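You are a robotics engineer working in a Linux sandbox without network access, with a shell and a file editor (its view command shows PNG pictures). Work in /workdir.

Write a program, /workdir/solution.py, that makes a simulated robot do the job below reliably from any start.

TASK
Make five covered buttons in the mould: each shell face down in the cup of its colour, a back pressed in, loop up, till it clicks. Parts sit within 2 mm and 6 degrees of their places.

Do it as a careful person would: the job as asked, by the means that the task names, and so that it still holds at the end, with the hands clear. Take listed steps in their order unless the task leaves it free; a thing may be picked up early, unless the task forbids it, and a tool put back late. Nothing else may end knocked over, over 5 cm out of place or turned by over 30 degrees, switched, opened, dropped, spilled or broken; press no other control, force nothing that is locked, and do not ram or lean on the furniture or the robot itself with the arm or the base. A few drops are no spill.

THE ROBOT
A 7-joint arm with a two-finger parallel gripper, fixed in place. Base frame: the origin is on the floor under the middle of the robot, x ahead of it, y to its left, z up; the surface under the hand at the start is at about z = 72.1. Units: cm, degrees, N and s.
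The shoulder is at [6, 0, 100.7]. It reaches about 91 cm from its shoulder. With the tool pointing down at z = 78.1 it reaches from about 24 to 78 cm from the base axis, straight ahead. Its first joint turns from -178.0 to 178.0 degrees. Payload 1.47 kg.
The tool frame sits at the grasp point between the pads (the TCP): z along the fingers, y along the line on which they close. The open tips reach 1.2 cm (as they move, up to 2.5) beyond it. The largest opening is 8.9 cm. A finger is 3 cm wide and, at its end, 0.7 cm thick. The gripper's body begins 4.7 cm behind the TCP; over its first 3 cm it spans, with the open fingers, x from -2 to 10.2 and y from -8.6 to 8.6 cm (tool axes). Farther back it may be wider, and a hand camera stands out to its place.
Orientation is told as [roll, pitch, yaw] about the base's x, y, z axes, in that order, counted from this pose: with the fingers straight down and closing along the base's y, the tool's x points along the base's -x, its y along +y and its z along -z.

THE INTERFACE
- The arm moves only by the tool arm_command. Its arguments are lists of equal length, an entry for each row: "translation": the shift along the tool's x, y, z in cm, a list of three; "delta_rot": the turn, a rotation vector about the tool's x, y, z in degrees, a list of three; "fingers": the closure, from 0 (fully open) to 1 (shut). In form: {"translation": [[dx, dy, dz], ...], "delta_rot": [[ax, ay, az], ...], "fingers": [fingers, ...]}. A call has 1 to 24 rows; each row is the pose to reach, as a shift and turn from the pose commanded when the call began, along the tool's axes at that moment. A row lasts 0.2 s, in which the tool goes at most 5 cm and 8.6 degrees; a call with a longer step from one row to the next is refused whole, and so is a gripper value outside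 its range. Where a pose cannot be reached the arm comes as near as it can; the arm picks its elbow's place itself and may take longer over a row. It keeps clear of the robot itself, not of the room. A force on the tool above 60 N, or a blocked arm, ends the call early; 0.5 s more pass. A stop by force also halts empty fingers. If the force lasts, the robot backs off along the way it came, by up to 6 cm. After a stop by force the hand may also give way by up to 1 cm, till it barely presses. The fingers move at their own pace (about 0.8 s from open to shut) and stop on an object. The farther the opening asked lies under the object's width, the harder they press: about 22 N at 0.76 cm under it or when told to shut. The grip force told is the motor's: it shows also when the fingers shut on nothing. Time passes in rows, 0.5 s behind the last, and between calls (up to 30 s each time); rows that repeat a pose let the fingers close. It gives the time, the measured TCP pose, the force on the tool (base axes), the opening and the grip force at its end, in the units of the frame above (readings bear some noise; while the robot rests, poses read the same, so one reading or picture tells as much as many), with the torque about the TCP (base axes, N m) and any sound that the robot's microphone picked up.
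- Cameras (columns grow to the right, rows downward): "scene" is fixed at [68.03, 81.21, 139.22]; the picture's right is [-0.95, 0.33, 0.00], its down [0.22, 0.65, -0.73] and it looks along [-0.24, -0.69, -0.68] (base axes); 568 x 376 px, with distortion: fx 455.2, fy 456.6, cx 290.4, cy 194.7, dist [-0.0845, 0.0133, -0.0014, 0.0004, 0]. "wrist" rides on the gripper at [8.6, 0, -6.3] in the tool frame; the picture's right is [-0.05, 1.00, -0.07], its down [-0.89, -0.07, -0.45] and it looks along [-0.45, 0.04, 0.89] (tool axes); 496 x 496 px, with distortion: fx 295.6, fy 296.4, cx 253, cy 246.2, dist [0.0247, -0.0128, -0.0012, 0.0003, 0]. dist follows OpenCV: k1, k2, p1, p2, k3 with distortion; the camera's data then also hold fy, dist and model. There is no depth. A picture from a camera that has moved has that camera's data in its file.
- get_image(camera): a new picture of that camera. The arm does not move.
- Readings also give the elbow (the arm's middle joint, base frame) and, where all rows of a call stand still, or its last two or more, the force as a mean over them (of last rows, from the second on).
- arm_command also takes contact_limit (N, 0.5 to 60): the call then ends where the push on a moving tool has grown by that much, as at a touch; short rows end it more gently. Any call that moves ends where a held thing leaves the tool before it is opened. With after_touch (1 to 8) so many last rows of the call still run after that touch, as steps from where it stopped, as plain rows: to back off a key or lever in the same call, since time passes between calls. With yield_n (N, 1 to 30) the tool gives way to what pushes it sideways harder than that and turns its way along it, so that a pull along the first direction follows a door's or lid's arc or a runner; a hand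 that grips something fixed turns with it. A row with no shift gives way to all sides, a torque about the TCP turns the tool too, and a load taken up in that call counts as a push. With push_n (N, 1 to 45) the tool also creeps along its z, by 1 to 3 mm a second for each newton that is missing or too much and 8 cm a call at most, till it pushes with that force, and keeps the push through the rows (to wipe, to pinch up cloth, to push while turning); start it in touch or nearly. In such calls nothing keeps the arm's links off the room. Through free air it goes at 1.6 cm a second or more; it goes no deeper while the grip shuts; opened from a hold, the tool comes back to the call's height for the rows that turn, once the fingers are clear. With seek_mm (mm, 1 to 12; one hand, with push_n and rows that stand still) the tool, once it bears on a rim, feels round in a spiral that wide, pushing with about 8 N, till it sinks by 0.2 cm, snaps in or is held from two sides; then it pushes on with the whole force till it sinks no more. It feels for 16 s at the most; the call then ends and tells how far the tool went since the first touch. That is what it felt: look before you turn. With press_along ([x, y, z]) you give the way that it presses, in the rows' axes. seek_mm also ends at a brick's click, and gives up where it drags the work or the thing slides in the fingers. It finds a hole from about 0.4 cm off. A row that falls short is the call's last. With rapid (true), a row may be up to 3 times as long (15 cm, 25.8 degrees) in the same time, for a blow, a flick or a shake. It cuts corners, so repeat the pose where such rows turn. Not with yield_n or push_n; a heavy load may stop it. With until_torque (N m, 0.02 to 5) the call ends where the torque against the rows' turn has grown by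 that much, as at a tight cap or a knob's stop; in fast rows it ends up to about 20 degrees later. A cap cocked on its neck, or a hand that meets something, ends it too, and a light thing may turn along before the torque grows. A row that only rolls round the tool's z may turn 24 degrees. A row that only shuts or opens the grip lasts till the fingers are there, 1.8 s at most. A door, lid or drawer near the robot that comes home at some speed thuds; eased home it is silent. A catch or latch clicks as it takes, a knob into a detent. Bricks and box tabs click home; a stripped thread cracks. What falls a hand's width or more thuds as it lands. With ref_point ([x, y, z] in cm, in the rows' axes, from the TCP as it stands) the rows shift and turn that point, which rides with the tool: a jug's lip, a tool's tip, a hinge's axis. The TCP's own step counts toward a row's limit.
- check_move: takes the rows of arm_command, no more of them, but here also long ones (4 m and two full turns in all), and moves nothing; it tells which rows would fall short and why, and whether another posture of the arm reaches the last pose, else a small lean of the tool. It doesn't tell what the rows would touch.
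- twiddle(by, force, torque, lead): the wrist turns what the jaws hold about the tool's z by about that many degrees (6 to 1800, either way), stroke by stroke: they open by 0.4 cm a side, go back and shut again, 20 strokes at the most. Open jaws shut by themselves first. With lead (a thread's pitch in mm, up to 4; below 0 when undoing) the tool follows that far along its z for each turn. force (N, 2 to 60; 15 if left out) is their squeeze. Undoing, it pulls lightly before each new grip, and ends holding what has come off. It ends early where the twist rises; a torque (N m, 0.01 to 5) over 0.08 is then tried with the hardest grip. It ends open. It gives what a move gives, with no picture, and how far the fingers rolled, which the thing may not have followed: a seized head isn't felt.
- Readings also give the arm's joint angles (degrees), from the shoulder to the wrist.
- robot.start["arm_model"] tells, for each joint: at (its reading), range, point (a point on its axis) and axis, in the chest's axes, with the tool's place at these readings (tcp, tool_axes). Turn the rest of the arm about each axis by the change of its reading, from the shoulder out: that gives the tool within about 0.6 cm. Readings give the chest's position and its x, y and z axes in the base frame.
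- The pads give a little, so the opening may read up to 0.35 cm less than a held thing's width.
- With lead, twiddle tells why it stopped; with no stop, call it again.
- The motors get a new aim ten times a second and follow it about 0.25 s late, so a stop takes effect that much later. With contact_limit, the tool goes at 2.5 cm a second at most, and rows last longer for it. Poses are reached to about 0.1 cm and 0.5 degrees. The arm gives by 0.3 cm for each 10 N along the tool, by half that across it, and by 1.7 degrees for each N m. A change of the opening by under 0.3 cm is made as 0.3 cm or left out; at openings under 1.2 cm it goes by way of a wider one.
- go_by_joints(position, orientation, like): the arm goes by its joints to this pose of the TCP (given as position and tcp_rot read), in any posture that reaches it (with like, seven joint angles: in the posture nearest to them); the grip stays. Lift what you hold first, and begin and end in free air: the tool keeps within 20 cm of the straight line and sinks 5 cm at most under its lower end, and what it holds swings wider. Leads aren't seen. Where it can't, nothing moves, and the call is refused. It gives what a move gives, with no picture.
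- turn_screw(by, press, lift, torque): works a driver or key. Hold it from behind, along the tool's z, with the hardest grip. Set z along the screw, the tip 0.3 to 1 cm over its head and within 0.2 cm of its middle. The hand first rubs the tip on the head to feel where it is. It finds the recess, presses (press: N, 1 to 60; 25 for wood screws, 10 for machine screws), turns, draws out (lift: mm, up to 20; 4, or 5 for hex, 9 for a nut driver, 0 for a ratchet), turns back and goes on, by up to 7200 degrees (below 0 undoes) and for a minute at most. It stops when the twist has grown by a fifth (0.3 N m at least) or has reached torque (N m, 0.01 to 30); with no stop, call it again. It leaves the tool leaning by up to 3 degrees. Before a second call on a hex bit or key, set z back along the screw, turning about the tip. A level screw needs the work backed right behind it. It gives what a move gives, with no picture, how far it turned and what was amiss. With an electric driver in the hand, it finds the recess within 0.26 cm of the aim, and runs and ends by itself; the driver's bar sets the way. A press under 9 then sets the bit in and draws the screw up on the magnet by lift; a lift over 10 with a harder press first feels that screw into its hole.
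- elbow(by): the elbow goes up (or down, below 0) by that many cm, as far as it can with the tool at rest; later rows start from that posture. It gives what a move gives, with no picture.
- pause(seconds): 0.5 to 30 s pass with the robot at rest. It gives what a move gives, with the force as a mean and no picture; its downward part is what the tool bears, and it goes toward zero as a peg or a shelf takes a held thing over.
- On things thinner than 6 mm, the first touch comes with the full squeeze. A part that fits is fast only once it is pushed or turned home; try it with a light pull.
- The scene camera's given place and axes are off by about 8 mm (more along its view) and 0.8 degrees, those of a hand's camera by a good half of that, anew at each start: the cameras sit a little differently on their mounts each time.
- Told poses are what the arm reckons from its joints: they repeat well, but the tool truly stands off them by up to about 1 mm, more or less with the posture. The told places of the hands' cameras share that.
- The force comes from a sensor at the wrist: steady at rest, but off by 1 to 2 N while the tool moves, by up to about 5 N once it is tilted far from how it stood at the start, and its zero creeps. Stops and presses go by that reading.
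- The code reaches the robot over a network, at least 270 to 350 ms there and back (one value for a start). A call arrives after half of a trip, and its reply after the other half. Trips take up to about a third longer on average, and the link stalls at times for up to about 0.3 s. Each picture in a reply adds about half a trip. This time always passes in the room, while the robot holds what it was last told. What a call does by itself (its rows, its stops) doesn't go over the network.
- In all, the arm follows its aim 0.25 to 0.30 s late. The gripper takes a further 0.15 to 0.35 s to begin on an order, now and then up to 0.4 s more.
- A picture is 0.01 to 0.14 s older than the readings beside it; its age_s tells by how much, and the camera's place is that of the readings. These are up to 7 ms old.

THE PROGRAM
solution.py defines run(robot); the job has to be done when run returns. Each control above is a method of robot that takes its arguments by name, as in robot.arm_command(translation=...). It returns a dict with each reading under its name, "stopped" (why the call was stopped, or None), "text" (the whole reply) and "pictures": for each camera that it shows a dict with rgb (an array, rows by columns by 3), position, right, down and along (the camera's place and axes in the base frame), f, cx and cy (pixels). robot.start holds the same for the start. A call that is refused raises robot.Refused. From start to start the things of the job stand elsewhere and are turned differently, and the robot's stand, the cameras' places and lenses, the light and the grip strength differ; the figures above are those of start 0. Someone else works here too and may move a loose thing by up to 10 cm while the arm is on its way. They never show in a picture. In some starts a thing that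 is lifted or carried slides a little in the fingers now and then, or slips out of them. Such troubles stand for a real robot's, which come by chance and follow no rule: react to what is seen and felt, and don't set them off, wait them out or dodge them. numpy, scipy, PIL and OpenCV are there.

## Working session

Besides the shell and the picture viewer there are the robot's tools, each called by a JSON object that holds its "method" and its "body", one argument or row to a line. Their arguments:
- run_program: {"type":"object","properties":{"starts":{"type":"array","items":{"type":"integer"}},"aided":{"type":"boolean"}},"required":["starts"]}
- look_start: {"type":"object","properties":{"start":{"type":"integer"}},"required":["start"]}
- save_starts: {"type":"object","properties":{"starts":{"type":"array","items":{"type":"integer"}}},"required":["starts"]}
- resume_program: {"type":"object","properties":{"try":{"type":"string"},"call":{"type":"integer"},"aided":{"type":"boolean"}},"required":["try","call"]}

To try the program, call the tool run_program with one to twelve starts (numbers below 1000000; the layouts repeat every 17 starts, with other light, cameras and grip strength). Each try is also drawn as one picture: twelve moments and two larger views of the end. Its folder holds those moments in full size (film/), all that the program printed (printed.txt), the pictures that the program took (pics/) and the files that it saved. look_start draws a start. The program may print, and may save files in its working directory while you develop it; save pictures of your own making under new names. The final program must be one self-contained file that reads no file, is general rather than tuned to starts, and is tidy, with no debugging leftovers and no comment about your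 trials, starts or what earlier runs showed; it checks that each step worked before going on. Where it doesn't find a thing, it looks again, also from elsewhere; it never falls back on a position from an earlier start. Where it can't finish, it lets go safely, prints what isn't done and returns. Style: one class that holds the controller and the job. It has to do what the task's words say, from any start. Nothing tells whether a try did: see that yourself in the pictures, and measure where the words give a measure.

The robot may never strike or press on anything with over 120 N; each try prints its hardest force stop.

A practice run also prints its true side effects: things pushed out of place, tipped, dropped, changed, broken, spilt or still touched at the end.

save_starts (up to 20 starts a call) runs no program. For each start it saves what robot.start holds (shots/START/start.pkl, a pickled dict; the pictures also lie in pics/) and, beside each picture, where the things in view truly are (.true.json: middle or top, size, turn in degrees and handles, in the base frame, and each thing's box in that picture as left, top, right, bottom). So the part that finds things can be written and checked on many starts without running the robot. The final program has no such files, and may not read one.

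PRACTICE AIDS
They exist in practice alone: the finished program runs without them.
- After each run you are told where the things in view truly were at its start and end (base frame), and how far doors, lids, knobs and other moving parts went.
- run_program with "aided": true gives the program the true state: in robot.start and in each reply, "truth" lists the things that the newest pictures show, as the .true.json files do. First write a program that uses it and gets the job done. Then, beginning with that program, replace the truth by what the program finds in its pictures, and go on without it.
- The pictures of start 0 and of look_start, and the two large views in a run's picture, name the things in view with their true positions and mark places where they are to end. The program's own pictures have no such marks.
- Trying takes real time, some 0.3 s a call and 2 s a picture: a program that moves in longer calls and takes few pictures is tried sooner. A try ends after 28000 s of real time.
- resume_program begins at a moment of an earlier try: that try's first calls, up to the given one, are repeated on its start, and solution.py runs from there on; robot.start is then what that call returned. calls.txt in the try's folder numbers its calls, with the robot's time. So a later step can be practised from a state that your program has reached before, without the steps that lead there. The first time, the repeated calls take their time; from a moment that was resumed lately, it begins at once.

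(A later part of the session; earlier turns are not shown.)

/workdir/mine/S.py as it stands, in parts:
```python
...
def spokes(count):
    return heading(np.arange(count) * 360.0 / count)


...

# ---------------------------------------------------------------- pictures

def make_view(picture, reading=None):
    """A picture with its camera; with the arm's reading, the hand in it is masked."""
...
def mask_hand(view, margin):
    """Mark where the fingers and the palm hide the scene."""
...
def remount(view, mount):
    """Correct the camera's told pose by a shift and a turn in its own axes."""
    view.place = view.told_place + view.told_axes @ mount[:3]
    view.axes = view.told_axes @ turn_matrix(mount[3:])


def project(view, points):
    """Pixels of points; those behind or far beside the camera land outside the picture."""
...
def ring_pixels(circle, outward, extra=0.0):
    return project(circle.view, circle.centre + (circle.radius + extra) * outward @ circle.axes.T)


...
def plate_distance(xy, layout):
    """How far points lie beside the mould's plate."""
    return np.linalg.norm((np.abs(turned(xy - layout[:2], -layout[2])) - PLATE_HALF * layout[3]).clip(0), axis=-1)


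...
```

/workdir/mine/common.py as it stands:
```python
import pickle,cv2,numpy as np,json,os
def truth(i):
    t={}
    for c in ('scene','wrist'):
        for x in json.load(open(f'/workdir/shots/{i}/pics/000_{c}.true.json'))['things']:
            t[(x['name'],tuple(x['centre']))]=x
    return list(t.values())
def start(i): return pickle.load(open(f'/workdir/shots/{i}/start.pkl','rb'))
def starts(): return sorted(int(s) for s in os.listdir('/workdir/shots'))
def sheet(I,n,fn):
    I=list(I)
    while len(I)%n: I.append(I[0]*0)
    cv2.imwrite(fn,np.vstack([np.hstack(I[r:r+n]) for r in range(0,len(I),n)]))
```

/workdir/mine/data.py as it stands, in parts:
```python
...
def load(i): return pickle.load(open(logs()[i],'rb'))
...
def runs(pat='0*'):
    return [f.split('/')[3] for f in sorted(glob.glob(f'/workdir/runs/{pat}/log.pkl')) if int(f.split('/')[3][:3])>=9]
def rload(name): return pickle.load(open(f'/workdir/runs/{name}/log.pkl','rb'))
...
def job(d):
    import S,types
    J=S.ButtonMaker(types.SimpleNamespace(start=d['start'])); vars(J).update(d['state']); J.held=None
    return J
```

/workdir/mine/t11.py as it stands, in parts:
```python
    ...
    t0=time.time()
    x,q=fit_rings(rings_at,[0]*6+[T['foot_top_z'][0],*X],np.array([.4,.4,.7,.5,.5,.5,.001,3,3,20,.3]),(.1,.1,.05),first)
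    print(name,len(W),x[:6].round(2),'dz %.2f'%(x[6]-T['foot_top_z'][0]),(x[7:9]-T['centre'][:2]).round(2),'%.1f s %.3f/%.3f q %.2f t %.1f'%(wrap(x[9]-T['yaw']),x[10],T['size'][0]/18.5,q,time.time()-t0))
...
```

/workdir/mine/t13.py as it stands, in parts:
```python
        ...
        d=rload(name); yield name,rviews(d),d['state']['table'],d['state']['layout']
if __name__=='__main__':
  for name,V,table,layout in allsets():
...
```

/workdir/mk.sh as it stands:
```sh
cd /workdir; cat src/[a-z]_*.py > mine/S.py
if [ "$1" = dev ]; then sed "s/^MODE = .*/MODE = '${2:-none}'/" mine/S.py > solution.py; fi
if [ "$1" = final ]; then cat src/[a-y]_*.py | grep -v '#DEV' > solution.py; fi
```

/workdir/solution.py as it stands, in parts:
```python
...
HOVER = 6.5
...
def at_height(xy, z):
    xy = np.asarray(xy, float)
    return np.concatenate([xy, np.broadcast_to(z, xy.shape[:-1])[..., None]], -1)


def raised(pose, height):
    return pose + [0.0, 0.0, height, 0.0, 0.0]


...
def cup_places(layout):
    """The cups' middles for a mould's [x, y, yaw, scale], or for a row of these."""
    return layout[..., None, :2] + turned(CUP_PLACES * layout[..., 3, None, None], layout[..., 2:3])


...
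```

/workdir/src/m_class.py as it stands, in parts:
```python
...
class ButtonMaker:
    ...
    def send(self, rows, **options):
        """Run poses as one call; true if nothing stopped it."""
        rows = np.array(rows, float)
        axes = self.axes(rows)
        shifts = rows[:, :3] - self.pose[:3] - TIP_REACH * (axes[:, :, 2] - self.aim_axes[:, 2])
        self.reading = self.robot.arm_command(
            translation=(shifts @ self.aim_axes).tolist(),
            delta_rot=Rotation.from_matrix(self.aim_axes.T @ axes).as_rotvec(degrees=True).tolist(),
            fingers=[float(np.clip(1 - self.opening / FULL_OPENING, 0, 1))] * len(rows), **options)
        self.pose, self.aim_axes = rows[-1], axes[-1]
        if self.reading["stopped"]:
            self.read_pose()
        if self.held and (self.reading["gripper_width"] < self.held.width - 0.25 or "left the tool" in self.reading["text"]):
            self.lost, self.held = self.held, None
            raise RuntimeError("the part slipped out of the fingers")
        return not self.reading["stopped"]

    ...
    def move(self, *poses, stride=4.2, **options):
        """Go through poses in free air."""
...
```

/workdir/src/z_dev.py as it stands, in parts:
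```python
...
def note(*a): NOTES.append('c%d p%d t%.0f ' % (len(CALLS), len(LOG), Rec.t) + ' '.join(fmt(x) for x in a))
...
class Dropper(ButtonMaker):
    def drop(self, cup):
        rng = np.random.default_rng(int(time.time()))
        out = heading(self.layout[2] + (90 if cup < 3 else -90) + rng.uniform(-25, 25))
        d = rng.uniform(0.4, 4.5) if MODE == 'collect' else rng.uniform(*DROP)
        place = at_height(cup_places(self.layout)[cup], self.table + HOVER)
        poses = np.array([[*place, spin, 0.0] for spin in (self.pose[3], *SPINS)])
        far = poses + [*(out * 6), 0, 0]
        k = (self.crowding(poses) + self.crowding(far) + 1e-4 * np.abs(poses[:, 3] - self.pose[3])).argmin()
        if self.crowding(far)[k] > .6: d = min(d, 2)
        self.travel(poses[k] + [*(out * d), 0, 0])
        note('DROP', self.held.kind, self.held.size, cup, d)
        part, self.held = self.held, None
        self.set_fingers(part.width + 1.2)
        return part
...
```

View /workdir/mine/s.png

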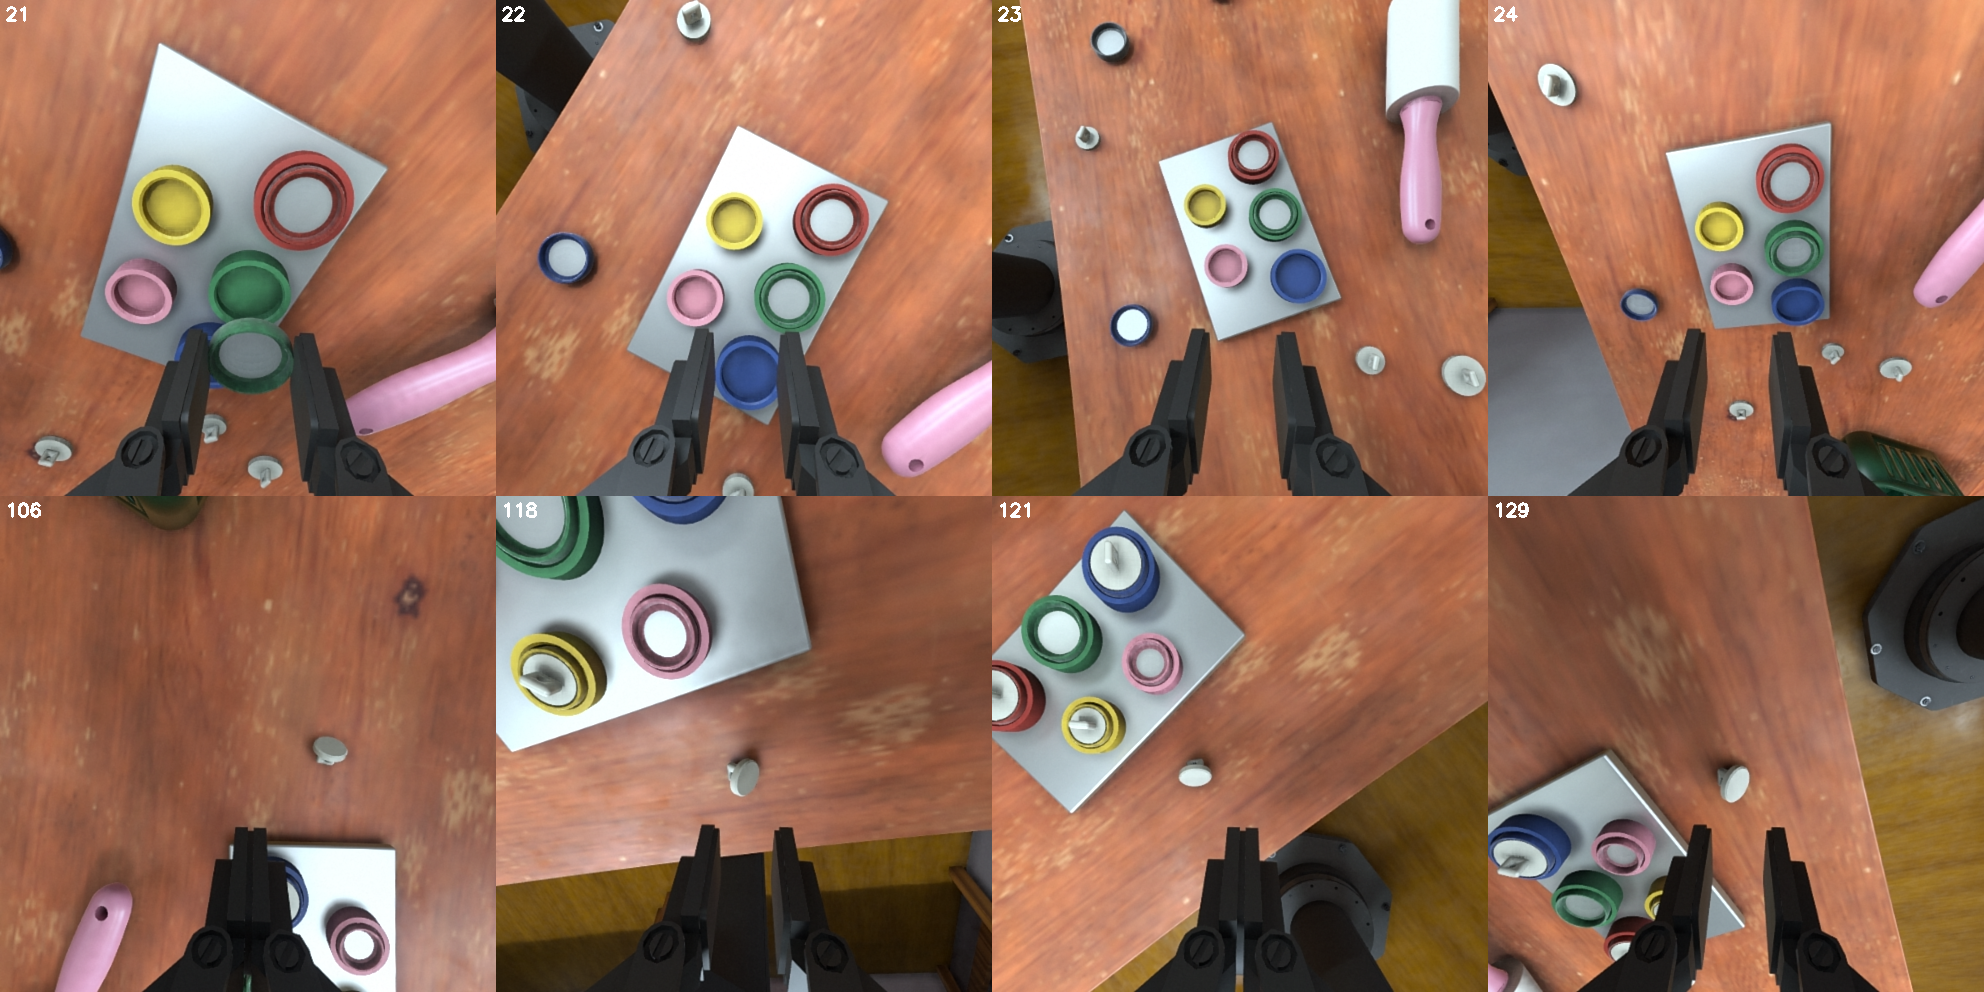

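```bash
cd /workdir && python3 - <<'E'
import sys; sys.path.insert(0,'mine'); from ed import *
sub('m_class.py','''self.reading["gripper_width"] < self.held.width - 0.25 or "left the tool" in self.reading["text"]):''','''self.reading["gripper_width"] < self.opening + 0.2):''')
sub('m_class.py','''if self.held and (self.reading["gripper_width"] < self.opening + 0.2):''','''if self.held and self.reading["gripper_width"] < self.opening + 0.2:''')
sub('z_dev.py','''        place = at_height(cup_places(self.layout)[cup], self.table + HOVER)
''','''        high = rng.choice([HOVER, 4.4 if self.held.kind == 'shell' else 5.3])
        place = at_height(cup_places(self.layout)[cup], self.table + HOVER)
''','''        note('DROP', self.held.kind, self.held.size, cup, d)
''','''        self.move(raised(self.pose, high - HOVER))
        note('DROP', self.held.kind, self.held.size, cup, d, high)
''')
E
sh mk.sh dev collect; python3 -c "import ast;ast.parse(open('solution.py').read())"; grep -h "left the tool" runs/01*/notes.txt | sed 's/.*gripper_width/w/' | cut -c1-60
```

```text
w: 2.85 | grasp_force: 0.2 | joint angles: [55.7, 15.3, -4.7
w: 2.85 | grasp_force: 0.2 | joint angles: [30.5, 17.1, 7.8,
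w: 0.0 | grasp_force: 23.0 | joint angles: [25.7, 17.1, -20.
w: 0.0 | grasp_force: 22.4 | joint angles: [57.7, 16.6, 5.9,
w: 0.0 | grasp_force: 22.4 | joint angles: [63.2, 15.3, 0.7,
w: 2.48 | grasp_force: 0.0 | joint angles: [27.8, 37.0, 13.6
w: 0.0 | grasp_force: 22.5 | joint angles: [96.4, 81.0, 5.3,
w: 0.0 | grasp_force: 22.7 | joint angles: [31.2, 46.4, 31.3
w: 0.0 | grasp_force: 22.9 | joint angles: [48.6, 24.2, 9.6,
w: 1.96 | grasp_force: 0.1 | joint angles: [53.9, 38.3, 12.5
w: 0.0 | grasp_force: 22.5 | joint angles: [22.9, 44.1, 6.2,
w: 2.53 | grasp_force: 0.0 | joint angles: [37.5, 21.5, 7.8,
w: 2.89 | grasp_force: 0.1 | joint angles: [43.4, 36.1, 25.6
w: 0.0 | grasp_force: 21.7 | joint angles: [50.0, 28.1, -16.
w: 2.67 | grasp_force: 0.1 | joint angles: [40.0, 44.2, 15.8
w: 0.0 | grasp_force: 22.4 | joint angles: [43.4, 47.4, -10.
w: 0.0 | grasp_force: 23.1 | joint angles: [68.4, 22.0, -24.
```

{"method": "run_program", "body": {
  "starts": [1,2,4,5,6,7,8,9,10,11,12,13],
  "aided": true
}}

```text
start 1: the program ran to its end; ended at 524 s after 288 calls; force stops 0; side effects: none; picture: runs/013_start1/film.png
truly, at the start (base frame, cm): red button shell middle [47.6, 10.7, 72.6], turned 171.0 degrees; green button shell middle [56.5, 1.2, 72.6], turned 81.0 degrees; blue button shell middle [45.4, 59.3, 72.6], turned -119.0 degrees; yellow button shell middle [41.3, 18.1, 72.6], turned 121.0 degrees; pink button shell middle [39.6, 59.7, 72.6], turned -16.0 degrees; large button back middle [67.7, 8.4, 72.8], turned -155.0 degrees; large button back middle [36.7, 35.9, 72.8], turned 70.0 degrees; large button back middle [52.0, 5.9, 72.8], turned 21.0 degrees; small button back middle [69.1, 26.6, 72.8], turned 84.0 degrees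; small button back middle [44.7, 41.5, 72.8], turned -137.0 degrees; button mould middle [50.9, 28.9, 73.3], turned -46.0 degrees; small green basket middle [82.6, 5.1, 74.8], turned 121.0 degrees
truly, at the end (base frame, cm): red button shell middle [48.7, 35.2, 74.4], turned -163.0 degrees; green button shell middle [52.9, 30.8, 74.4], turned 113.0 degrees; blue button shell middle [57.1, 26.5, 74.4], turned 134.0 degrees; yellow button shell middle [46.5, 29.0, 74.4], turned 131.0 degrees; pink button shell middle [50.8, 24.7, 74.4], turned -173.0 degrees; large button back middle [57.7, 27.5, 75.8], turned -122.0 degrees; large button back middle [48.8, 35.4, 75.6], turned 15.0 degrees; large button back middle [53.2, 31.1, 75.6], turned 47.0 degrees; small button back middle [48.3, 20.5, 72.8], turned 84.0 degrees; small button back middle [39.8, 25.4, 72.7], turned 7.0 degrees; button mould middle [50.9, 28.9, 73.3], turned -46.0 degrees; lint roller middle [56.4, 51.2, 82.7], turned 104.0 degrees; grey button shell middle [30.0, 42.5, 72.6], turned 171.0 degrees; small green basket middle [82.6, 5.1, 74.8], turned 121.0 degrees

start 2: the program ran to its end; ended at 450 s after 235 calls; force stops 0; side effects: none; picture: runs/013_start2/film.png
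truly, at the start (base frame, cm): red button shell middle [30.4, 62.1, 72.9], turned -172.0 degrees; green button shell middle [33.3, 39.5, 72.9], turned -120.0 degrees; blue button shell middle [42.9, 34.0, 72.9], turned 101.0 degrees; yellow button shell middle [10.8, 54.7, 72.9], turned -172.0 degrees; pink button shell middle [24.8, 63.5, 72.9], turned 115.0 degrees; large button back middle [63.3, 31.9, 73.2], turned 66.0 degrees; large button back middle [65.7, 50.9, 73.2], turned 147.0 degrees; large button back middle [36.1, 76.1, 73.2], turned -72.0 degrees; small button back middle [59.8, 46.5, 73.2], turned -62.0 degrees; small button back middle [26.6, 43.2, 73.2], turned -64.0 degrees; button mould middle [44.1, 47.5, 73.6], turned -27.0 degrees
truly, at the end (base frame, cm): red button shell middle [40.2, 52.4, 74.6], turned 177.0 degrees; green button shell middle [45.3, 49.8, 74.6], turned -124.0 degrees; blue button shell middle [50.4, 47.2, 74.6], turned 96.0 degrees; yellow button shell middle [40.3, 46.2, 74.6], turned 156.0 degrees; pink button shell middle [45.4, 43.7, 74.6], turned 89.0 degrees; large button back middle [50.9, 48.4, 76.0], turned 77.0 degrees; large button back middle [46.3, 55.0, 73.2], turned 122.0 degrees; large button back middle [28.2, 66.5, 73.9], turned -38.0 degrees; small button back middle [38.4, 37.6, 73.2], turned -100.0 degrees; small button back middle [40.2, 46.0, 75.8], turned -74.0 degrees; button mould middle [44.1, 47.5, 73.6], turned -27.0 degrees; lint roller middle [48.4, 64.4, 74.9], turned 131.0 degrees; grey button shell middle [21.3, 51.6, 72.9], turned 90.0 degrees; small green basket middle [85.5, 38.2, 75.5], turned 122.0 degrees

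start 4: the program ran to its end; ended at 354 s after 198 calls; force stops 0; side effects: none; picture: runs/013_start4/film.png
truly, at the start (base frame, cm): red button shell middle [62.6, 15.1, 71.5], turned -77.0 degrees; green button shell middle [39.8, 42.5, 71.5], turned 171.0 degrees; blue button shell middle [32.0, 31.3, 71.5], turned -27.0 degrees; yellow button shell middle [75.2, 7.5, 71.5], turned 128.0 degrees; pink button shell middle [33.5, 54.4, 71.5], turned -11.0 degrees; large button back middle [41.7, 21.2, 71.8], turned 46.0 degrees; large button back middle [32.8, 46.4, 71.8], turned -138.0 degrees; large button back middle [67.4, 30.7, 71.8], turned -146.0 degrees; small button back middle [49.2, 12.5, 71.8], turned 149.0 degrees; small button back middle [31.0, 36.9, 71.8], turned 114.0 degrees; grey button shell middle [25.2, 38.3, 71.5], turned 154.0 degrees; button mould middle [49.6, 31.9, 72.2], turned -23.0 degrees; lint roller middle [56.6, 49.1, 73.8], turned 143.0 degrees
truly, at the end (base frame, cm): red button shell middle [45.5, 36.5, 73.2], turned -49.0 degrees; green button shell middle [50.6, 34.3, 73.2], turned 159.0 degrees; blue button shell middle [55.8, 32.1, 73.2], turned -44.0 degrees; yellow button shell middle [46.0, 30.4, 73.2], turned 159.0 degrees; pink button shell middle [51.1, 28.3, 73.2], turned -42.0 degrees; large button back middle [46.8, 37.4, 74.5], turned 59.0 degrees; large button back middle [56.1, 32.5, 74.5], turned -167.0 degrees; large button back middle [51.6, 39.7, 71.8], turned -130.0 degrees; small button back middle [49.2, 20.9, 71.7], turned -123.0 degrees; small button back middle [46.4, 22.6, 71.8], turned -84.0 degrees; button mould middle [49.6, 31.9, 72.2], turned -23.0 degrees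; lint roller middle [56.6, 49.1, 73.8], turned 143.0 degrees; grey button shell middle [25.2, 38.3, 71.5], turned 154.0 degrees; small green basket middle [81.9, 21.5, 73.9], turned 170.0 degrees

start 5: the program ran to its end; ended at 271 s after 149 calls; force stops 0; side effects: cb pink was dropped, not set down; picture: runs/013_start5/film.png
truly, at the start (base frame, cm): red button shell middle [37.1, 30.2, 73.5], turned -143.0 degrees; green button shell middle [43.4, 45.1, 73.5], turned -4.0 degrees; blue button shell middle [37.8, 50.0, 73.5], turned 40.0 degrees; yellow button shell middle [64.7, 11.3, 73.5], turned -36.0 degrees; pink button shell middle [33.1, 20.8, 73.5], turned 114.0 degrees; large button back middle [72.1, -4.1, 73.8], turned 179.0 degrees; large button back middle [28.1, 44.3, 73.8], turned 68.0 degrees; large button back middle [54.8, 4.9, 73.8], turned 3.0 degrees; small button back middle [51.5, -0.3, 73.8], turned -123.0 degrees; small button back middle [73.1, 1.6, 73.8], turned -46.0 degrees; button mould middle [52.8, 22.0, 74.2], turned -102.0 degrees; grey button shell middle [29.0, 32.5, 73.5], turned 98.0 degrees; lint roller middle [60.5, 38.6, 75.5], turned 151.0 degrees
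truly, at the end (base frame, cm): red button shell middle [61.9, 27.0, 73.5], turned 173.0 degrees; green button shell middle [55.5, 21.4, 75.3], turned -30.0 degrees; blue button shell middle [54.2, 15.5, 75.3], turned 0.0 degrees; yellow button shell middle [46.2, 26.5, 73.5], turned -18.0 degrees; pink button shell middle [44.7, 20.4, 73.5], turned 79.0 degrees; large button back middle [72.1, -4.1, 73.8], turned 179.0 degrees; large button back middle [28.1, 44.3, 73.8], turned 68.0 degrees; large button back middle [54.8, 4.9, 73.8], turned 3.0 degrees; small button back middle [51.5, -0.3, 73.8], turned -123.0 degrees; small button back middle [73.1, 1.6, 73.8], turned -46.0 degrees; button mould middle [52.8, 22.0, 74.2], turned -102.0 degrees; lint roller middle [60.5, 38.6, 75.5], turned 151.0 degrees; grey button shell middle [29.0, 32.5, 73.5], turned 98.0 degrees; small green basket middle [89.0, 3.7, 75.9], turned 135.0 degrees

start 6: the program ran to its end; ended at 442 s after 244 calls; force stops 0; side effects: none; picture: runs/013_start6/film.png
truly, at the start (base frame, cm): red button shell middle [21.9, 47.0, 73.3], turned 127.0 degrees; green button shell middle [40.8, 12.4, 73.3], turned -112.0 degrees; blue button shell middle [30.3, 57.0, 73.3], turned 148.0 degrees; yellow button shell middle [50.4, 29.8, 73.3], turned 133.0 degrees; pink button shell middle [26.6, 25.1, 73.3], turned -10.0 degrees; large button back middle [21.5, 40.1, 73.6], turned 156.0 degrees; large button back middle [43.6, 7.8, 73.6], turned -135.0 degrees; large button back middle [19.6, 54.1, 73.6], turned -5.0 degrees; small button back middle [48.1, 18.6, 73.6], turned -84.0 degrees; small button back middle [39.8, 60.0, 73.6], turned -19.0 degrees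; grey button shell middle [13.7, 44.4, 73.3], turned 161.0 degrees; button mould middle [36.2, 35.2, 74.0], turned -73.0 degrees; lint roller middle [46.1, 47.3, 75.2], turned 145.0 degrees
truly, at the end (base frame, cm): red button shell middle [37.2, 41.7, 75.1], turned 120.0 degrees; green button shell middle [38.9, 36.0, 75.1], turned -87.0 degrees; blue button shell middle [40.6, 30.2, 75.1], turned 123.0 degrees; yellow button shell middle [32.5, 37.2, 75.1], turned 154.0 degrees; pink button shell middle [34.2, 31.5, 75.1], turned -13.0 degrees; large button back middle [43.6, 43.9, 73.6], turned 109.0 degrees; large button back middle [41.4, 30.7, 76.5], turned -81.0 degrees; large button back middle [43.8, 38.3, 73.6], turned -40.0 degrees; small button back middle [22.5, 29.2, 73.5], turned 130.0 degrees; small button back middle [31.6, 37.4, 76.5], turned 46.0 degrees; button mould middle [36.2, 35.2, 74.0], turned -73.0 degrees; lint roller middle [46.1, 47.3, 75.2], turned 145.0 degrees; grey button shell middle [13.7, 44.4, 73.3], turned 161.0 degrees; small green basket middle [68.3, 21.8, 76.0], turned 111.0 degrees

start 7: the program ran to its end; ended at 475 s after 248 calls; force stops 0; side effects: none; picture: runs/013_start7/film.png
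truly, at the start (base frame, cm): red button shell middle [20.1, 50.6, 72.5], turned 58.0 degrees; green button shell middle [57.8, 52.1, 72.5], turned 82.0 degrees; blue button shell middle [51.4, 38.6, 72.5], turned 47.0 degrees; yellow button shell middle [47.1, 31.6, 72.5], turned -139.0 degrees; pink button shell middle [27.9, 77.9, 72.5], turned -67.0 degrees; large button back middle [60.0, 25.3, 72.8], turned -154.0 degrees; large button back middle [24.5, 44.4, 72.8], turned 61.0 degrees; large button back middle [18.1, 70.6, 72.8], turned 55.0 degrees; small button back middle [41.8, 36.5, 72.8], turned -12.0 degrees; small button back middle [57.8, 29.9, 72.8], turned 41.0 degrees; grey button shell middle [15.1, 57.2, 72.5], turned -167.0 degrees
truly, at the end (base frame, cm): red button shell middle [35.1, 55.3, 74.4], turned -104.0 degrees; green button shell middle [41.2, 53.4, 74.4], turned -20.0 degrees; blue button shell middle [47.3, 51.5, 74.4], turned 50.0 degrees; yellow button shell middle [36.3, 48.4, 74.4], turned -159.0 degrees; pink button shell middle [42.4, 46.6, 74.4], turned -91.0 degrees; large button back middle [47.6, 51.9, 75.8], turned 142.0 degrees; large button back middle [35.6, 57.0, 75.9], turned -13.0 degrees; large button back middle [43.5, 57.9, 73.4], turned 56.0 degrees; small button back middle [36.2, 47.6, 75.9], turned -2.0 degrees; small button back middle [45.7, 40.5, 72.8], turned -129.0 degrees; button mould middle [40.3, 50.5, 73.2], turned -17.0 degrees; lint roller middle [39.7, 64.8, 74.6], turned 149.0 degrees; grey button shell middle [15.1, 57.2, 72.5], turned -167.0 degrees; small green basket middle [70.5, 44.2, 74.9], turned 166.0 degrees

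start 8: the program ran to its end; ended at 237 s after 131 calls; force stops 0; side effects: none; picture: runs/013_start8/film.png
truly, at the start (base frame, cm): red button shell middle [46.4, 8.5, 71.7], turned 131.0 degrees; green button shell middle [59.4, 13.9, 71.7], turned -12.0 degrees; blue button shell middle [37.6, 41.0, 71.7], turned 128.0 degrees; yellow button shell middle [28.7, 26.2, 71.7], turned 126.0 degrees; pink button shell middle [36.4, 21.8, 71.7], turned 118.0 degrees; large button back middle [60.7, -8.3, 72.0], turned 103.0 degrees; large button back middle [38.3, 54.9, 72.0], turned -46.0 degrees; large button back middle [29.4, 49.2, 72.0], turned -139.0 degrees; small button back middle [55.9, 17.1, 72.0], turned 111.0 degrees; small button back middle [71.2, 4.1, 72.0], turned 139.0 degrees; grey button shell middle [22.6, 35.2, 71.7], turned 116.0 degrees; lint roller middle [50.0, 45.8, 73.6], turned 159.0 degrees; button mould middle [47.1, 26.3, 72.4], turned -61.0 degrees
truly, at the end (base frame, cm): red button shell middle [47.5, 32.7, 73.8], turned 155.0 degrees; green button shell middle [51.2, 28.2, 74.1], turned 8.0 degrees; blue button shell middle [52.1, 22.7, 73.4], turned 92.0 degrees; yellow button shell middle [39.3, 26.5, 72.1], turned 111.0 degrees; pink button shell middle [45.9, 22.5, 73.5], turned 113.0 degrees; large button back middle [60.7, -8.3, 72.0], turned 103.0 degrees; large button back middle [38.3, 54.9, 72.0], turned -46.0 degrees; large button back middle [29.4, 49.2, 72.0], turned -139.0 degrees; small button back middle [55.9, 17.1, 72.0], turned 111.0 degrees; small button back middle [71.2, 4.1, 72.0], turned 139.0 degrees; button mould middle [47.1, 26.3, 72.4], turned -61.0 degrees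; lint roller middle [50.0, 45.8, 73.6], turned 159.0 degrees; grey button shell middle [22.6, 35.2, 71.7], turned 116.0 degrees; small green basket middle [81.5, 10.8, 74.1], turned 148.0 degrees

start 9: the program ran to its end; ended at 415 s after 215 calls; force stops 0; side effects: none; picture: runs/013_start9/film.png
truly, at the start (base frame, cm): red button shell middle [39.8, 50.0, 71.5], turned -143.0 degrees; green button shell middle [56.5, 19.9, 71.5], turned -52.0 degrees; blue button shell middle [67.1, 7.2, 71.5], turned 137.0 degrees; yellow button shell middle [37.2, 32.2, 71.5], turned -128.0 degrees; pink button shell middle [33.2, 64.5, 71.5], turned -45.0 degrees; large button back middle [23.5, 52.9, 71.8], turned -114.0 degrees; large button back middle [43.5, 23.5, 71.8], turned 92.0 degrees; large button back middle [62.6, 18.8, 71.8], turned -124.0 degrees; small button back middle [42.2, 60.3, 71.8], turned -4.0 degrees; small button back middle [65.4, 28.7, 71.8], turned 144.0 degrees; grey button shell middle [29.3, 49.3, 71.5], turned 100.0 degrees; button mould middle [49.5, 38.0, 72.2], turned -65.0 degrees
truly, at the end (base frame, cm): red button shell middle [49.4, 44.5, 73.3], turned -154.0 degrees; green button shell middle [52.0, 39.2, 73.3], turned -34.0 degrees; blue button shell middle [54.5, 33.9, 73.3], turned 168.0 degrees; yellow button shell middle [45.5, 39.4, 73.3], turned -129.0 degrees; pink button shell middle [48.1, 34.2, 73.3], turned -72.0 degrees; large button back middle [62.2, 36.3, 71.8], turned -82.0 degrees; large button back middle [54.5, 46.3, 71.8], turned 142.0 degrees; large button back middle [58.7, 40.8, 71.8], turned -10.0 degrees; small button back middle [36.2, 34.9, 71.8], turned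 -21.0 degrees; small button back middle [41.6, 32.6, 71.7], turned 74.0 degrees; button mould middle [49.5, 38.0, 72.2], turned -65.0 degrees; lint roller middle [58.1, 56.7, 73.5], turned -177.0 degrees; grey button shell middle [29.3, 49.3, 71.5], turned 100.0 degrees; small green basket middle [85.3, 20.4, 74.2], turned 130.0 degrees

start 10: the program ran to its end; ended at 416 s after 225 calls; force stops 0; side effects: none; picture: runs/013_start10/film.png
truly, at the start (base frame, cm): red button shell middle [65.3, 21.9, 71.8], turned 179.0 degrees; green button shell middle [26.9, 49.4, 71.8], turned 167.0 degrees; blue button shell middle [28.8, 29.3, 71.8], turned 167.0 degrees; yellow button shell middle [13.2, 45.2, 71.8], turned 4.0 degrees; pink button shell middle [71.1, 31.9, 71.8], turned -121.0 degrees; large button back middle [59.3, 24.3, 72.1], turned -68.0 degrees; large button back middle [38.2, 45.6, 72.1], turned 123.0 degrees; large button back middle [45.7, 13.9, 72.1], turned -30.0 degrees; small button back middle [63.1, 29.7, 72.1], turned 72.0 degrees; small button back middle [62.7, 10.8, 72.1], turned -98.0 degrees; button mould middle [46.2, 30.0, 72.5], turned -26.0 degrees; lint roller middle [52.0, 44.8, 73.7], turned 117.0 degrees; grey button shell middle [23.9, 36.3, 71.8], turned 166.0 degrees; small green basket middle [80.6, 17.6, 74.3], turned 143.0 degrees
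truly, at the end (base frame, cm): red button shell middle [42.1, 35.1, 73.6], turned -158.0 degrees; green button shell middle [47.4, 32.5, 73.6], turned 138.0 degrees; blue button shell middle [52.7, 29.9, 73.6], turned 148.0 degrees; yellow button shell middle [42.2, 28.7, 73.6], turned -39.0 degrees; pink button shell middle [47.6, 26.1, 73.6], turned -121.0 degrees; large button back middle [52.1, 38.7, 72.1], turned -22.0 degrees; large button back middle [45.1, 41.7, 72.1], turned -167.0 degrees; large button back middle [56.0, 34.8, 72.1], turned -10.0 degrees; small button back middle [41.6, 28.1, 75.0], turned 83.0 degrees; small button back middle [47.6, 26.0, 74.6], turned -92.0 degrees; button mould middle [46.2, 30.0, 72.5], turned -26.0 degrees; lint roller middle [52.1, 44.9, 73.7], turned 118.0 degrees; grey button shell middle [23.9, 36.3, 71.8], turned 166.0 degrees; small green basket middle [80.6, 17.6, 74.3], turned 143.0 degrees

start 11: the program ran to its end; ended at 270 s after 141 calls; force stops 0; side effects: cb blue was dropped, not set down; picture: runs/013_start11/film.png
truly, at the start (base frame, cm): red button shell middle [34.2, 55.7, 72.1], turned 118.0 degrees; green button shell middle [42.5, 18.2, 72.1], turned 0.0 degrees; blue button shell middle [51.8, 48.5, 72.1], turned 43.0 degrees; yellow button shell middle [50.7, 5.5, 72.1], turned -26.0 degrees; pink button shell middle [48.2, 38.8, 72.1], turned 58.0 degrees; large button back middle [48.0, 18.6, 72.3], turned 103.0 degrees; large button back middle [59.5, 0.0, 72.3], turned 10.0 degrees; large button back middle [70.0, 0.4, 72.3], turned -106.0 degrees; small button back middle [62.5, 7.8, 72.3], turned 78.0 degrees; small button back middle [65.9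, 10.4, 72.3], turned -116.0 degrees; button mould middle [56.5, 23.7, 72.7], turned -65.0 degrees
truly, at the end (base frame, cm): red button shell middle [58.1, 31.4, 74.4], turned 115.0 degrees; green button shell middle [58.9, 24.8, 73.8], turned -67.0 degrees; blue button shell middle [65.3, 22.9, 72.1], turned 12.0 degrees; yellow button shell middle [48.5, 23.9, 72.1], turned -7.0 degrees; pink button shell middle [55.1, 20.0, 73.8], turned 37.0 degrees; large button back middle [48.0, 18.6, 72.3], turned 103.0 degrees; large button back middle [59.5, 0.0, 72.3], turned 10.0 degrees; large button back middle [70.0, 0.4, 72.3], turned -106.0 degrees; small button back middle [62.5, 7.8, 72.3], turned 78.0 degrees; small button back middle [65.9, 10.4, 72.3], turned -116.0 degrees; button mould middle [56.5, 23.7, 72.7], turned -65.0 degrees; lint roller middle [66.1, 36.2, 82.4], turned 137.0 degrees; grey button shell middle [34.1, 36.4, 72.1], turned -176.0 degrees; small green basket middle [89.5, 7.4, 74.5], turned 119.0 degrees

start 12: the program ran to its end; ended at 285 s after 149 calls; force stops 0; side effects: cb red was dropped, not set down; picture: runs/013_start12/film.png
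truly, at the start (base frame, cm): red button shell middle [24.0, 45.9, 72.9], turned 65.0 degrees; green button shell middle [22.0, 38.4, 72.9], turned 58.0 degrees; blue button shell middle [33.4, 52.2, 72.9], turned -95.0 degrees; yellow button shell middle [22.5, 67.8, 72.9], turned -51.0 degrees; pink button shell middle [71.7, 18.7, 72.9], turned -145.0 degrees; large button back middle [49.3, 17.3, 73.1], turned -30.0 degrees; large button back middle [61.9, 29.1, 73.1], turned -75.0 degrees; large button back middle [58.3, 21.9, 73.1], turned 123.0 degrees; small button back middle [32.3, 33.6, 73.1], turned 50.0 degrees; small button back middle [57.7, 44.7, 73.1], turned -14.0 degrees; grey button shell middle [16.9, 44.7, 72.9], turned -163.0 degrees; button mould middle [43.5, 40.3, 73.5], turned -28.0 degrees; lint roller middle [48.7, 57.6, 75.0], turned -171.0 degrees
truly, at the end (base frame, cm): red button shell middle [42.0, 49.4, 72.9], turned -43.0 degrees; green button shell middle [48.0, 45.5, 73.4], turned 33.0 degrees; blue button shell middle [52.7, 43.7, 72.9], turned -103.0 degrees; yellow button shell middle [39.5, 38.6, 74.9], turned -78.0 degrees; pink button shell middle [44.7, 36.5, 74.6], turned -112.0 degrees; large button back middle [49.3, 17.3, 73.1], turned -30.0 degrees; large button back middle [61.9, 29.1, 73.1], turned -75.0 degrees; large button back middle [58.3, 21.9, 73.1], turned 123.0 degrees; small button back middle [32.3, 33.6, 73.1], turned 50.0 degrees; small button back middle [57.7, 44.7, 73.1], turned -14.0 degrees; button mould middle [43.5, 40.3, 73.5], turned -28.0 degrees; lint roller middle [48.7, 57.6, 75.0], turned -171.0 degrees; grey button shell middle [16.9, 44.7, 72.9], turned -163.0 degrees; small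 green basket middle [75.1, 34.5, 75.2], turned 146.0 degrees

start 13: the program ran to its end; ended at 285 s after 154 calls; force stops 0; side effects: none; picture: runs/013_start13/film.png
truly, at the start (base frame, cm): red button shell middle [61.8, 13.4, 71.7], turned 145.0 degrees; green button shell middle [48.9, 57.5, 71.7], turned 60.0 degrees; blue button shell middle [37.2, 51.4, 71.7], turned -34.0 degrees; yellow button shell middle [74.0, 21.0, 71.7], turned -82.0 degrees; pink button shell middle [63.8, 19.5, 71.7], turned -159.0 degrees; large button back middle [41.0, 39.2, 71.9], turned 42.0 degrees; large button back middle [44.5, 43.4, 71.9], turned -78.0 degrees; large button back middle [43.4, 19.9, 71.9], turned -83.0 degrees; small button back middle [54.6, 54.0, 71.9], turned -113.0 degrees; small button back middle [68.6, 12.0, 71.9], turned 57.0 degrees; button mould middle [50.8, 27.8, 72.4], turned -47.0 degrees; grey button shell middle [29.0, 40.2, 71.7], turned 85.0 degrees; lint roller middle [62.7, 42.1, 73.5], turned 145.0 degrees
truly, at the end (base frame, cm): red button shell middle [53.3, 36.6, 71.9], turned 177.0 degrees; green button shell middle [56.0, 33.9, 71.7], turned 95.0 degrees; blue button shell middle [59.5, 27.7, 72.8], turned -50.0 degrees; yellow button shell middle [43.0, 25.5, 72.1], turned -55.0 degrees; pink button shell middle [46.1, 19.4, 71.9], turned 79.0 degrees; large button back middle [41.0, 39.2, 71.9], turned 42.0 degrees; large button back middle [44.5, 43.4, 71.9], turned -78.0 degrees; large button back middle [43.3, 19.9, 71.9], turned -83.0 degrees; small button back middle [54.6, 54.0, 71.9], turned -113.0 degrees; small button back middle [68.6, 12.0, 71.9], turned 57.0 degrees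; button mould middle [50.8, 27.8, 72.4], turned -47.0 degrees; lint roller middle [62.7, 42.1, 73.5], turned 145.0 degrees; grey button shell middle [29.0, 40.2, 71.7], turned 85.0 degrees; small green basket middle [85.4, 7.7, 74.3], turned 157.0 degrees
```

```bash
cd /workdir/mine && cat > drops.py <<'E'
from data import *
import S,re
def build(pats=('013*',)):
    out=[]
    for pat in pats:
      for r in runs(pat):
        d=rload(r); J=job(d); L=open(f'/workdir/runs/{r}/notes.txt').read().split('\n')
        for l in L:
            if ' DROP ' in l: w=l.split(); dd,high=float(w[7]),float(w[8])
            if ' VIEWS ' in l:
                w=l.replace('[',' ').replace(']',' ').split(); p=int(w[1][1:]); kind,size,col,cup=w[4],w[5],w[6],int(w[7]); place=np.array(w[8:11],float); seated=[int(x) for x in w[11:]]
                name=f'{col} button shell' if kind=='shell' else f'{size} button back'
                before=[]
                for i in range(p-4): before+=[t for t in d['log'][i][2]['truth'] if t['name']==name]
                T={}
                for i in range(p-4,p):
                    for t in d['log'][i][2]['truth']:
                        if 'shell' in t['name'] or 'back' in t['name']: T[(t['name'],tuple(np.round(np.array(t['centre'])/1.5)))]=t
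                new=[t for t in T.values() if t['name']==name and all(np.linalg.norm(np.array(t['centre'])-b['centre'])>.4 for b in before)]
                out.append(dict(run=r,p=p,kind=kind,size=size,colour=None if col=='None' else col,cup=cup,place=place,seated=seated,d=dd,high=high,true=new[-1] if new else None,others=[t for t in T.values() if t not in new],
                   pics=[(d['log'][i][2]['pictures']['wrist'],{k:v for k,v in d['log'][i][1].items() if k!='pictures'}) for i in range(p-4,p)],state={k:d['state'][k] for k in ('mount','cast','table','layout','colours')}))
    return out
def dviews(s):
    V=[]
    for pic,r in s['pics']:
        v=S.make_view(pic,r); S.remount(v,s['state']['mount']); S.mask_hand(v,.3); v.cast=s['state']['cast']; V.append(v)
    return V
if __name__=='__main__':
    D=build(); pickle.dump(D,open('D.pkl','wb'))
    for i,s in sorted(enumerate(D),key=lambda a:(a[1]['kind'],a[1]['size'],a[1]['d'])):
        t=s['true']; L=s['state']['layout']
        if not t: print(i,s['kind'],s['size'],s['d'],s['high'],'not seen'); continue
        c=np.array(t['centre']); cp=S.cup_places(L)[s['cup']]
        print(i,s['run'],s['kind'],s['size'],'d',s['d'],'h',s['high'],'-> tilt',t['tilt'],'from cup %.1f'%np.linalg.norm(c[:2]-cp),'plate %.1f'%S.plate_distance(c[:2],L),'z %.1f'%(c[2]-s['state']['table']),np.round(np.array(t['foot_top_z'])-s['state']['table'],1),'from place %.1f'%np.linalg.norm(c[:2]-s['place'][:2]))
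E
python3 drops.py
```

```text
0 013_start1 back large d 0.48 h 5.3 -> tilt 12 from cup 0.2 plate 0.0 z 3.6 [2.3 4.9] from place 0.3
1 013_start1 back large d 0.53 h 5.3 -> tilt 15 from cup 0.4 plate 0.0 z 3.6 [2.4 4.9] from place 0.2
32 013_start4 back large d 0.72 h 6.5 -> tilt 18 from cup 0.4 plate 0.0 z 3.4 [2.  4.8] from place 0.4
47 013_start7 back large d 0.72 h 6.5 -> tilt 15 from cup 0.5 plate 0.0 z 3.9 [2.5 5.2] from place 0.3
42 013_start6 back large d 0.98 h 5.3 -> tilt 0 from cup 0.9 plate 0.0 z 3.7 [2.8 4.5] from place 0.1
30 013_start4 back large d 1.0 h 6.5 -> tilt 0 from cup 1.6 plate 0.0 z 3.4 [2.6 4.2] from place 0.7
2 013_start1 back large d 1.21 h 5.3 -> tilt 0 from cup 1.1 plate 0.0 z 3.8 [2.9 4.6] from place 0.1
26 013_start2 back large d 1.33 h 5.3 -> tilt 139 from cup 5.3 plate 2.1 z 0.7 [-1.   2.3] from place 3.8
27 013_start2 back large d 1.34 h 6.5 -> tilt 0 from cup 1.3 plate 0.0 z 3.5 [2.7 4.2] from place 0.2
45 013_start7 back large d 1.59 h 6.5 -> tilt 0 from cup 1.8 plate 0.0 z 4.0 [3.1 4.9] from place 0.3
57 013_start9 back large d 1.84 h 5.3 -> tilt 139 from cup 8.1 plate 4.9 z 0.7 [-1.   2.3] from place 6.2
46 013_start7 back large d 1.85 h 6.5 -> tilt 25 from cup 5.1 plate 1.7 z 1.5 [-0.2  3.2] from place 3.2
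6 013_start10 back large d 2.53 h 6.5 -> tilt 139 from cup 7.8 plate 4.5 z 0.8 [-0.9  2.4] from place 5.4
55 013_start9 back large d 2.53 h 6.5 -> tilt 0 from cup 5.3 plate 2.3 z 0.7 [-0.1  1.5] from place 2.8
7 013_start10 back large d 2.68 h 5.3 -> tilt 139 from cup 5.9 plate 2.7 z 0.8 [-0.9  2.4] from place 3.2
5 013_start10 back large d 3.02 h 5.3 -> tilt 139 from cup 7.3 plate 4.2 z 0.8 [-0.9  2.4] from place 4.2
40 013_start6 back large d 3.21 h 6.5 -> tilt 0 from cup 6.8 plate 3.8 z 0.8 [-0.   1.6] from place 3.6
56 013_start9 back large d 3.35 h 5.3 -> tilt 0 from cup 6.9 plate 3.7 z 0.7 [-0.1  1.5] from place 3.6
25 013_start2 back large d 3.65 h 6.5 -> tilt 90 from cup 18.7 plate 14.8 z 1.4 [-0.7  3.6] from place 18.8
31 013_start4 back large d 3.68 h 6.5 -> tilt 0 from cup 5.5 plate 2.4 z 0.7 [-0.1  1.5] from place 1.7
41 013_start6 back large d 3.78 h 5.3 -> tilt 0 from cup 5.5 plate 2.3 z 0.8 [-0.   1.6] from place 1.8
9 013_start10 back small d 0.56 h 5.3 -> tilt 0 from cup 0.1 plate 0.0 z 3.3 [2.5 4.1] from place 0.4
28 013_start2 back small d 0.72 h 6.5 -> tilt 25 from cup 0.3 plate 0.0 z 3.3 [2.  4.7] from place 0.5
43 013_start6 back small d 0.82 h 6.5 -> tilt 0 from cup 0.9 plate 0.0 z 3.7 [2.8 4.5] from place 0.2
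8 013_start10 back small d 0.89 h 6.5 -> tilt 0 from cup 0.9 plate 0.0 z 3.7 [2.9 4.5] from place 0.1
48 013_start7 back small d 0.89 h 5.3 -> tilt 7 from cup 0.8 plate 0.0 z 4.0 [2.9 5. ] from place 0.3
29 013_start2 back small d 1.55 h 5.3 -> tilt 0 from cup 9.3 plate 5.6 z 0.7 [-0.1  1.5] from place 7.8
49 013_start7 back small d 1.69 h 5.3 -> tilt 0 from cup 6.8 plate 1.5 z 0.9 [-0.   1.8] from place 5.8
3 013_start1 back small d 2.2 h 6.5 -> tilt 128 from cup 7.7 plate 4.2 z 0.7 [-0.7  2.2] from place 5.4
33 013_start4 back small d 2.23 h 5.3 -> tilt 0 from cup 7.8 plate 4.1 z 0.7 [-0.1  1.5] from place 5.9
34 013_start4 back small d 2.53 h 6.5 -> tilt 128 from cup 7.6 plate 4.6 z 0.6 [-0.8  1.9] from place 5.3
4 013_start1 back small d 2.73 h 6.5 -> tilt 0 from cup 4.8 plate 1.5 z 0.8 [-0.   1.7] from place 2.1
58 013_start9 back small d 2.9 h 5.3 -> tilt 0 from cup 10.4 plate 7.4 z 0.7 [-0.1  1.5] from place 7.7
59 013_start9 back small d 3.25 h 5.3 -> tilt 128 from cup 6.7 plate 3.5 z 0.6 [-0.8  2. ] from place 3.8
44 013_start6 back small d 3.33 h 5.3 -> tilt 128 from cup 11.9 plate 8.8 z 0.7 [-0.8  2.1] from place 8.7
37 013_start5 shell large d 0.48 h 4.4 -> tilt 0 from cup 0.1 plate 0.0 z 2.3 [1.7 2.8] from place 0.7
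11 013_start11 shell large d 0.96 h 6.5 -> tilt 0 from cup 0.2 plate 0.0 z 2.3 [1.7 2.8] from place 1.1
36 013_start5 shell large d 1.13 h 6.5 -> tilt 0 from cup 0.0 plate 0.0 z 2.3 [1.7 2.8] from place 1.0
50 013_start8 shell large d 1.17 h 6.5 -> tilt 20 from cup 0.8 plate 0.0 z 2.6 [1.2 3.9] from place 0.5
52 013_start8 shell large d 1.33 h 4.4 -> tilt 0 from cup 0.1 plate 0.0 z 2.2 [1.7 2.7] from place 1.4
51 013_start8 shell large d 1.86 h 6.5 -> tilt 0 from cup 2.0 plate 0.0 z 2.9 [2.3 3.4] from place 0.0
10 013_start11 shell large d 2.0 h 6.5 -> tilt 0 from cup 2.0 plate 0.0 z 2.9 [2.4 3.5] from place 0.2
17 013_start12 shell large d 2.54 h 4.4 -> tilt 0 from cup 4.9 plate 1.9 z 0.5 [-0.  1.] from place 2.4
35 013_start5 shell large d 2.55 h 6.5 -> tilt 0 from cup 5.1 plate 2.0 z 0.5 [-0.1  1. ] from place 2.8
21 013_start13 shell large d 2.67 h 4.4 -> tilt 0 from cup 5.2 plate 2.0 z 0.5 [-0.1  1. ] from place 2.6
22 013_start13 shell large d 2.97 h 4.4 -> tilt 56 from cup 3.4 plate 0.3 z 1.6 [-0.4  3.7] from place 0.6
20 013_start13 shell large d 3.35 h 4.4 -> tilt 12 from cup 5.2 plate 1.9 z 0.7 [-0.4  1.8] from place 1.7
15 013_start12 shell large d 4.0 h 6.5 -> tilt 0 from cup 4.7 plate 1.9 z 0.5 [-0.  1.] from place 0.7
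16 013_start12 shell large d 4.08 h 6.5 -> tilt 28 from cup 4.4 plate 1.3 z 1.0 [-0.5  2.6] from place 0.4
12 013_start11 shell large d 4.5 h 6.5 -> tilt 0 from cup 5.0 plate 1.9 z 0.6 [0.  1.1] from place 0.5
54 013_start8 shell small d 0.83 h 6.5 -> tilt 11 from cup 0.1 plate 0.0 z 2.3 [1.5 3.2] from place 0.8
19 013_start12 shell small d 0.93 h 6.5 -> tilt 0 from cup 0.1 plate 0.0 z 2.2 [1.6 2.7] from place 1.1
18 013_start12 shell small d 0.98 h 6.5 -> tilt 26 from cup 0.6 plate 0.0 z 2.5 [1.2 3.8] from place 0.4
14 013_start11 shell small d 1.37 h 6.5 -> tilt 0 from cup 0.1 plate 0.0 z 2.3 [1.7 2.8] from place 1.3
23 013_start13 shell small d 1.85 h 4.4 -> tilt 33 from cup 4.3 plate 1.2 z 0.9 [-0.5  2.4] from place 2.6
24 013_start13 shell small d 3.15 h 4.4 -> tilt 170 from cup 6.2 plate 3.1 z 0.7 [-0.1  1.5] from place 3.3
13 013_start11 shell small d 3.45 h 6.5 -> tilt 0 from cup 4.4 plate 1.4 z 0.6 [0.  1.1] from place 0.9
53 013_start8 shell small d 3.94 h 4.4 -> tilt 31 from cup 4.1 plate 1.1 z 0.9 [-0.3  2.1] from place 0.3
38 013_start5 shell small d 4.38 h 6.5 -> tilt 0 from cup 4.4 plate 1.3 z 0.5 [-0.1  1. ] from place 0.1
39 013_start5 shell small d 4.38 h 6.5 -> tilt 0 from cup 4.6 plate 1.5 z 0.5 [-0.1  1. ] from place 0.6
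```

```bash
cd /workdir/mine && cat > dshow.py <<'E'
import sys
from drops import *
D=pickle.load(open('D.pkl','rb'))
def crop(v,c,rings=(),h=48,k=2.5):
    u=S.project(v,c); M=np.array([[k,0,h*k-u[0]*k],[0,k,h*k-u[1]*k]])
    im=cv2.warpAffine(v.rgb[:,:,::-1].astype(np.uint8),M,(int(2*h*k),)*2,flags=cv2.INTER_CUBIC)
    for r in rings:
        for p in S.ring_pixels(r,S.spokes(20)): cv2.circle(im,tuple((((p-u)*k+h*k)*16).astype(int)),12,(0,255,0),-1,cv2.LINE_AA,4)
    return im
if __name__=='__main__':
    I=[]
    for i in map(int,sys.argv[1:]):
        s=D[i]
        for v in dviews(s):
            im=crop(v,np.array(s['true']['centre'])); cv2.putText(im,f"{i} t{s['true']['tilt']}",(3,14),0,.5,(0,255,255),1); I.append(im)
    sheet(I,8,'s.png')
E
python3 dshow.py 0 32 42 45 26 46 25 28 48 3 50 51 22 18 23 24
```

```text
(no output)
```

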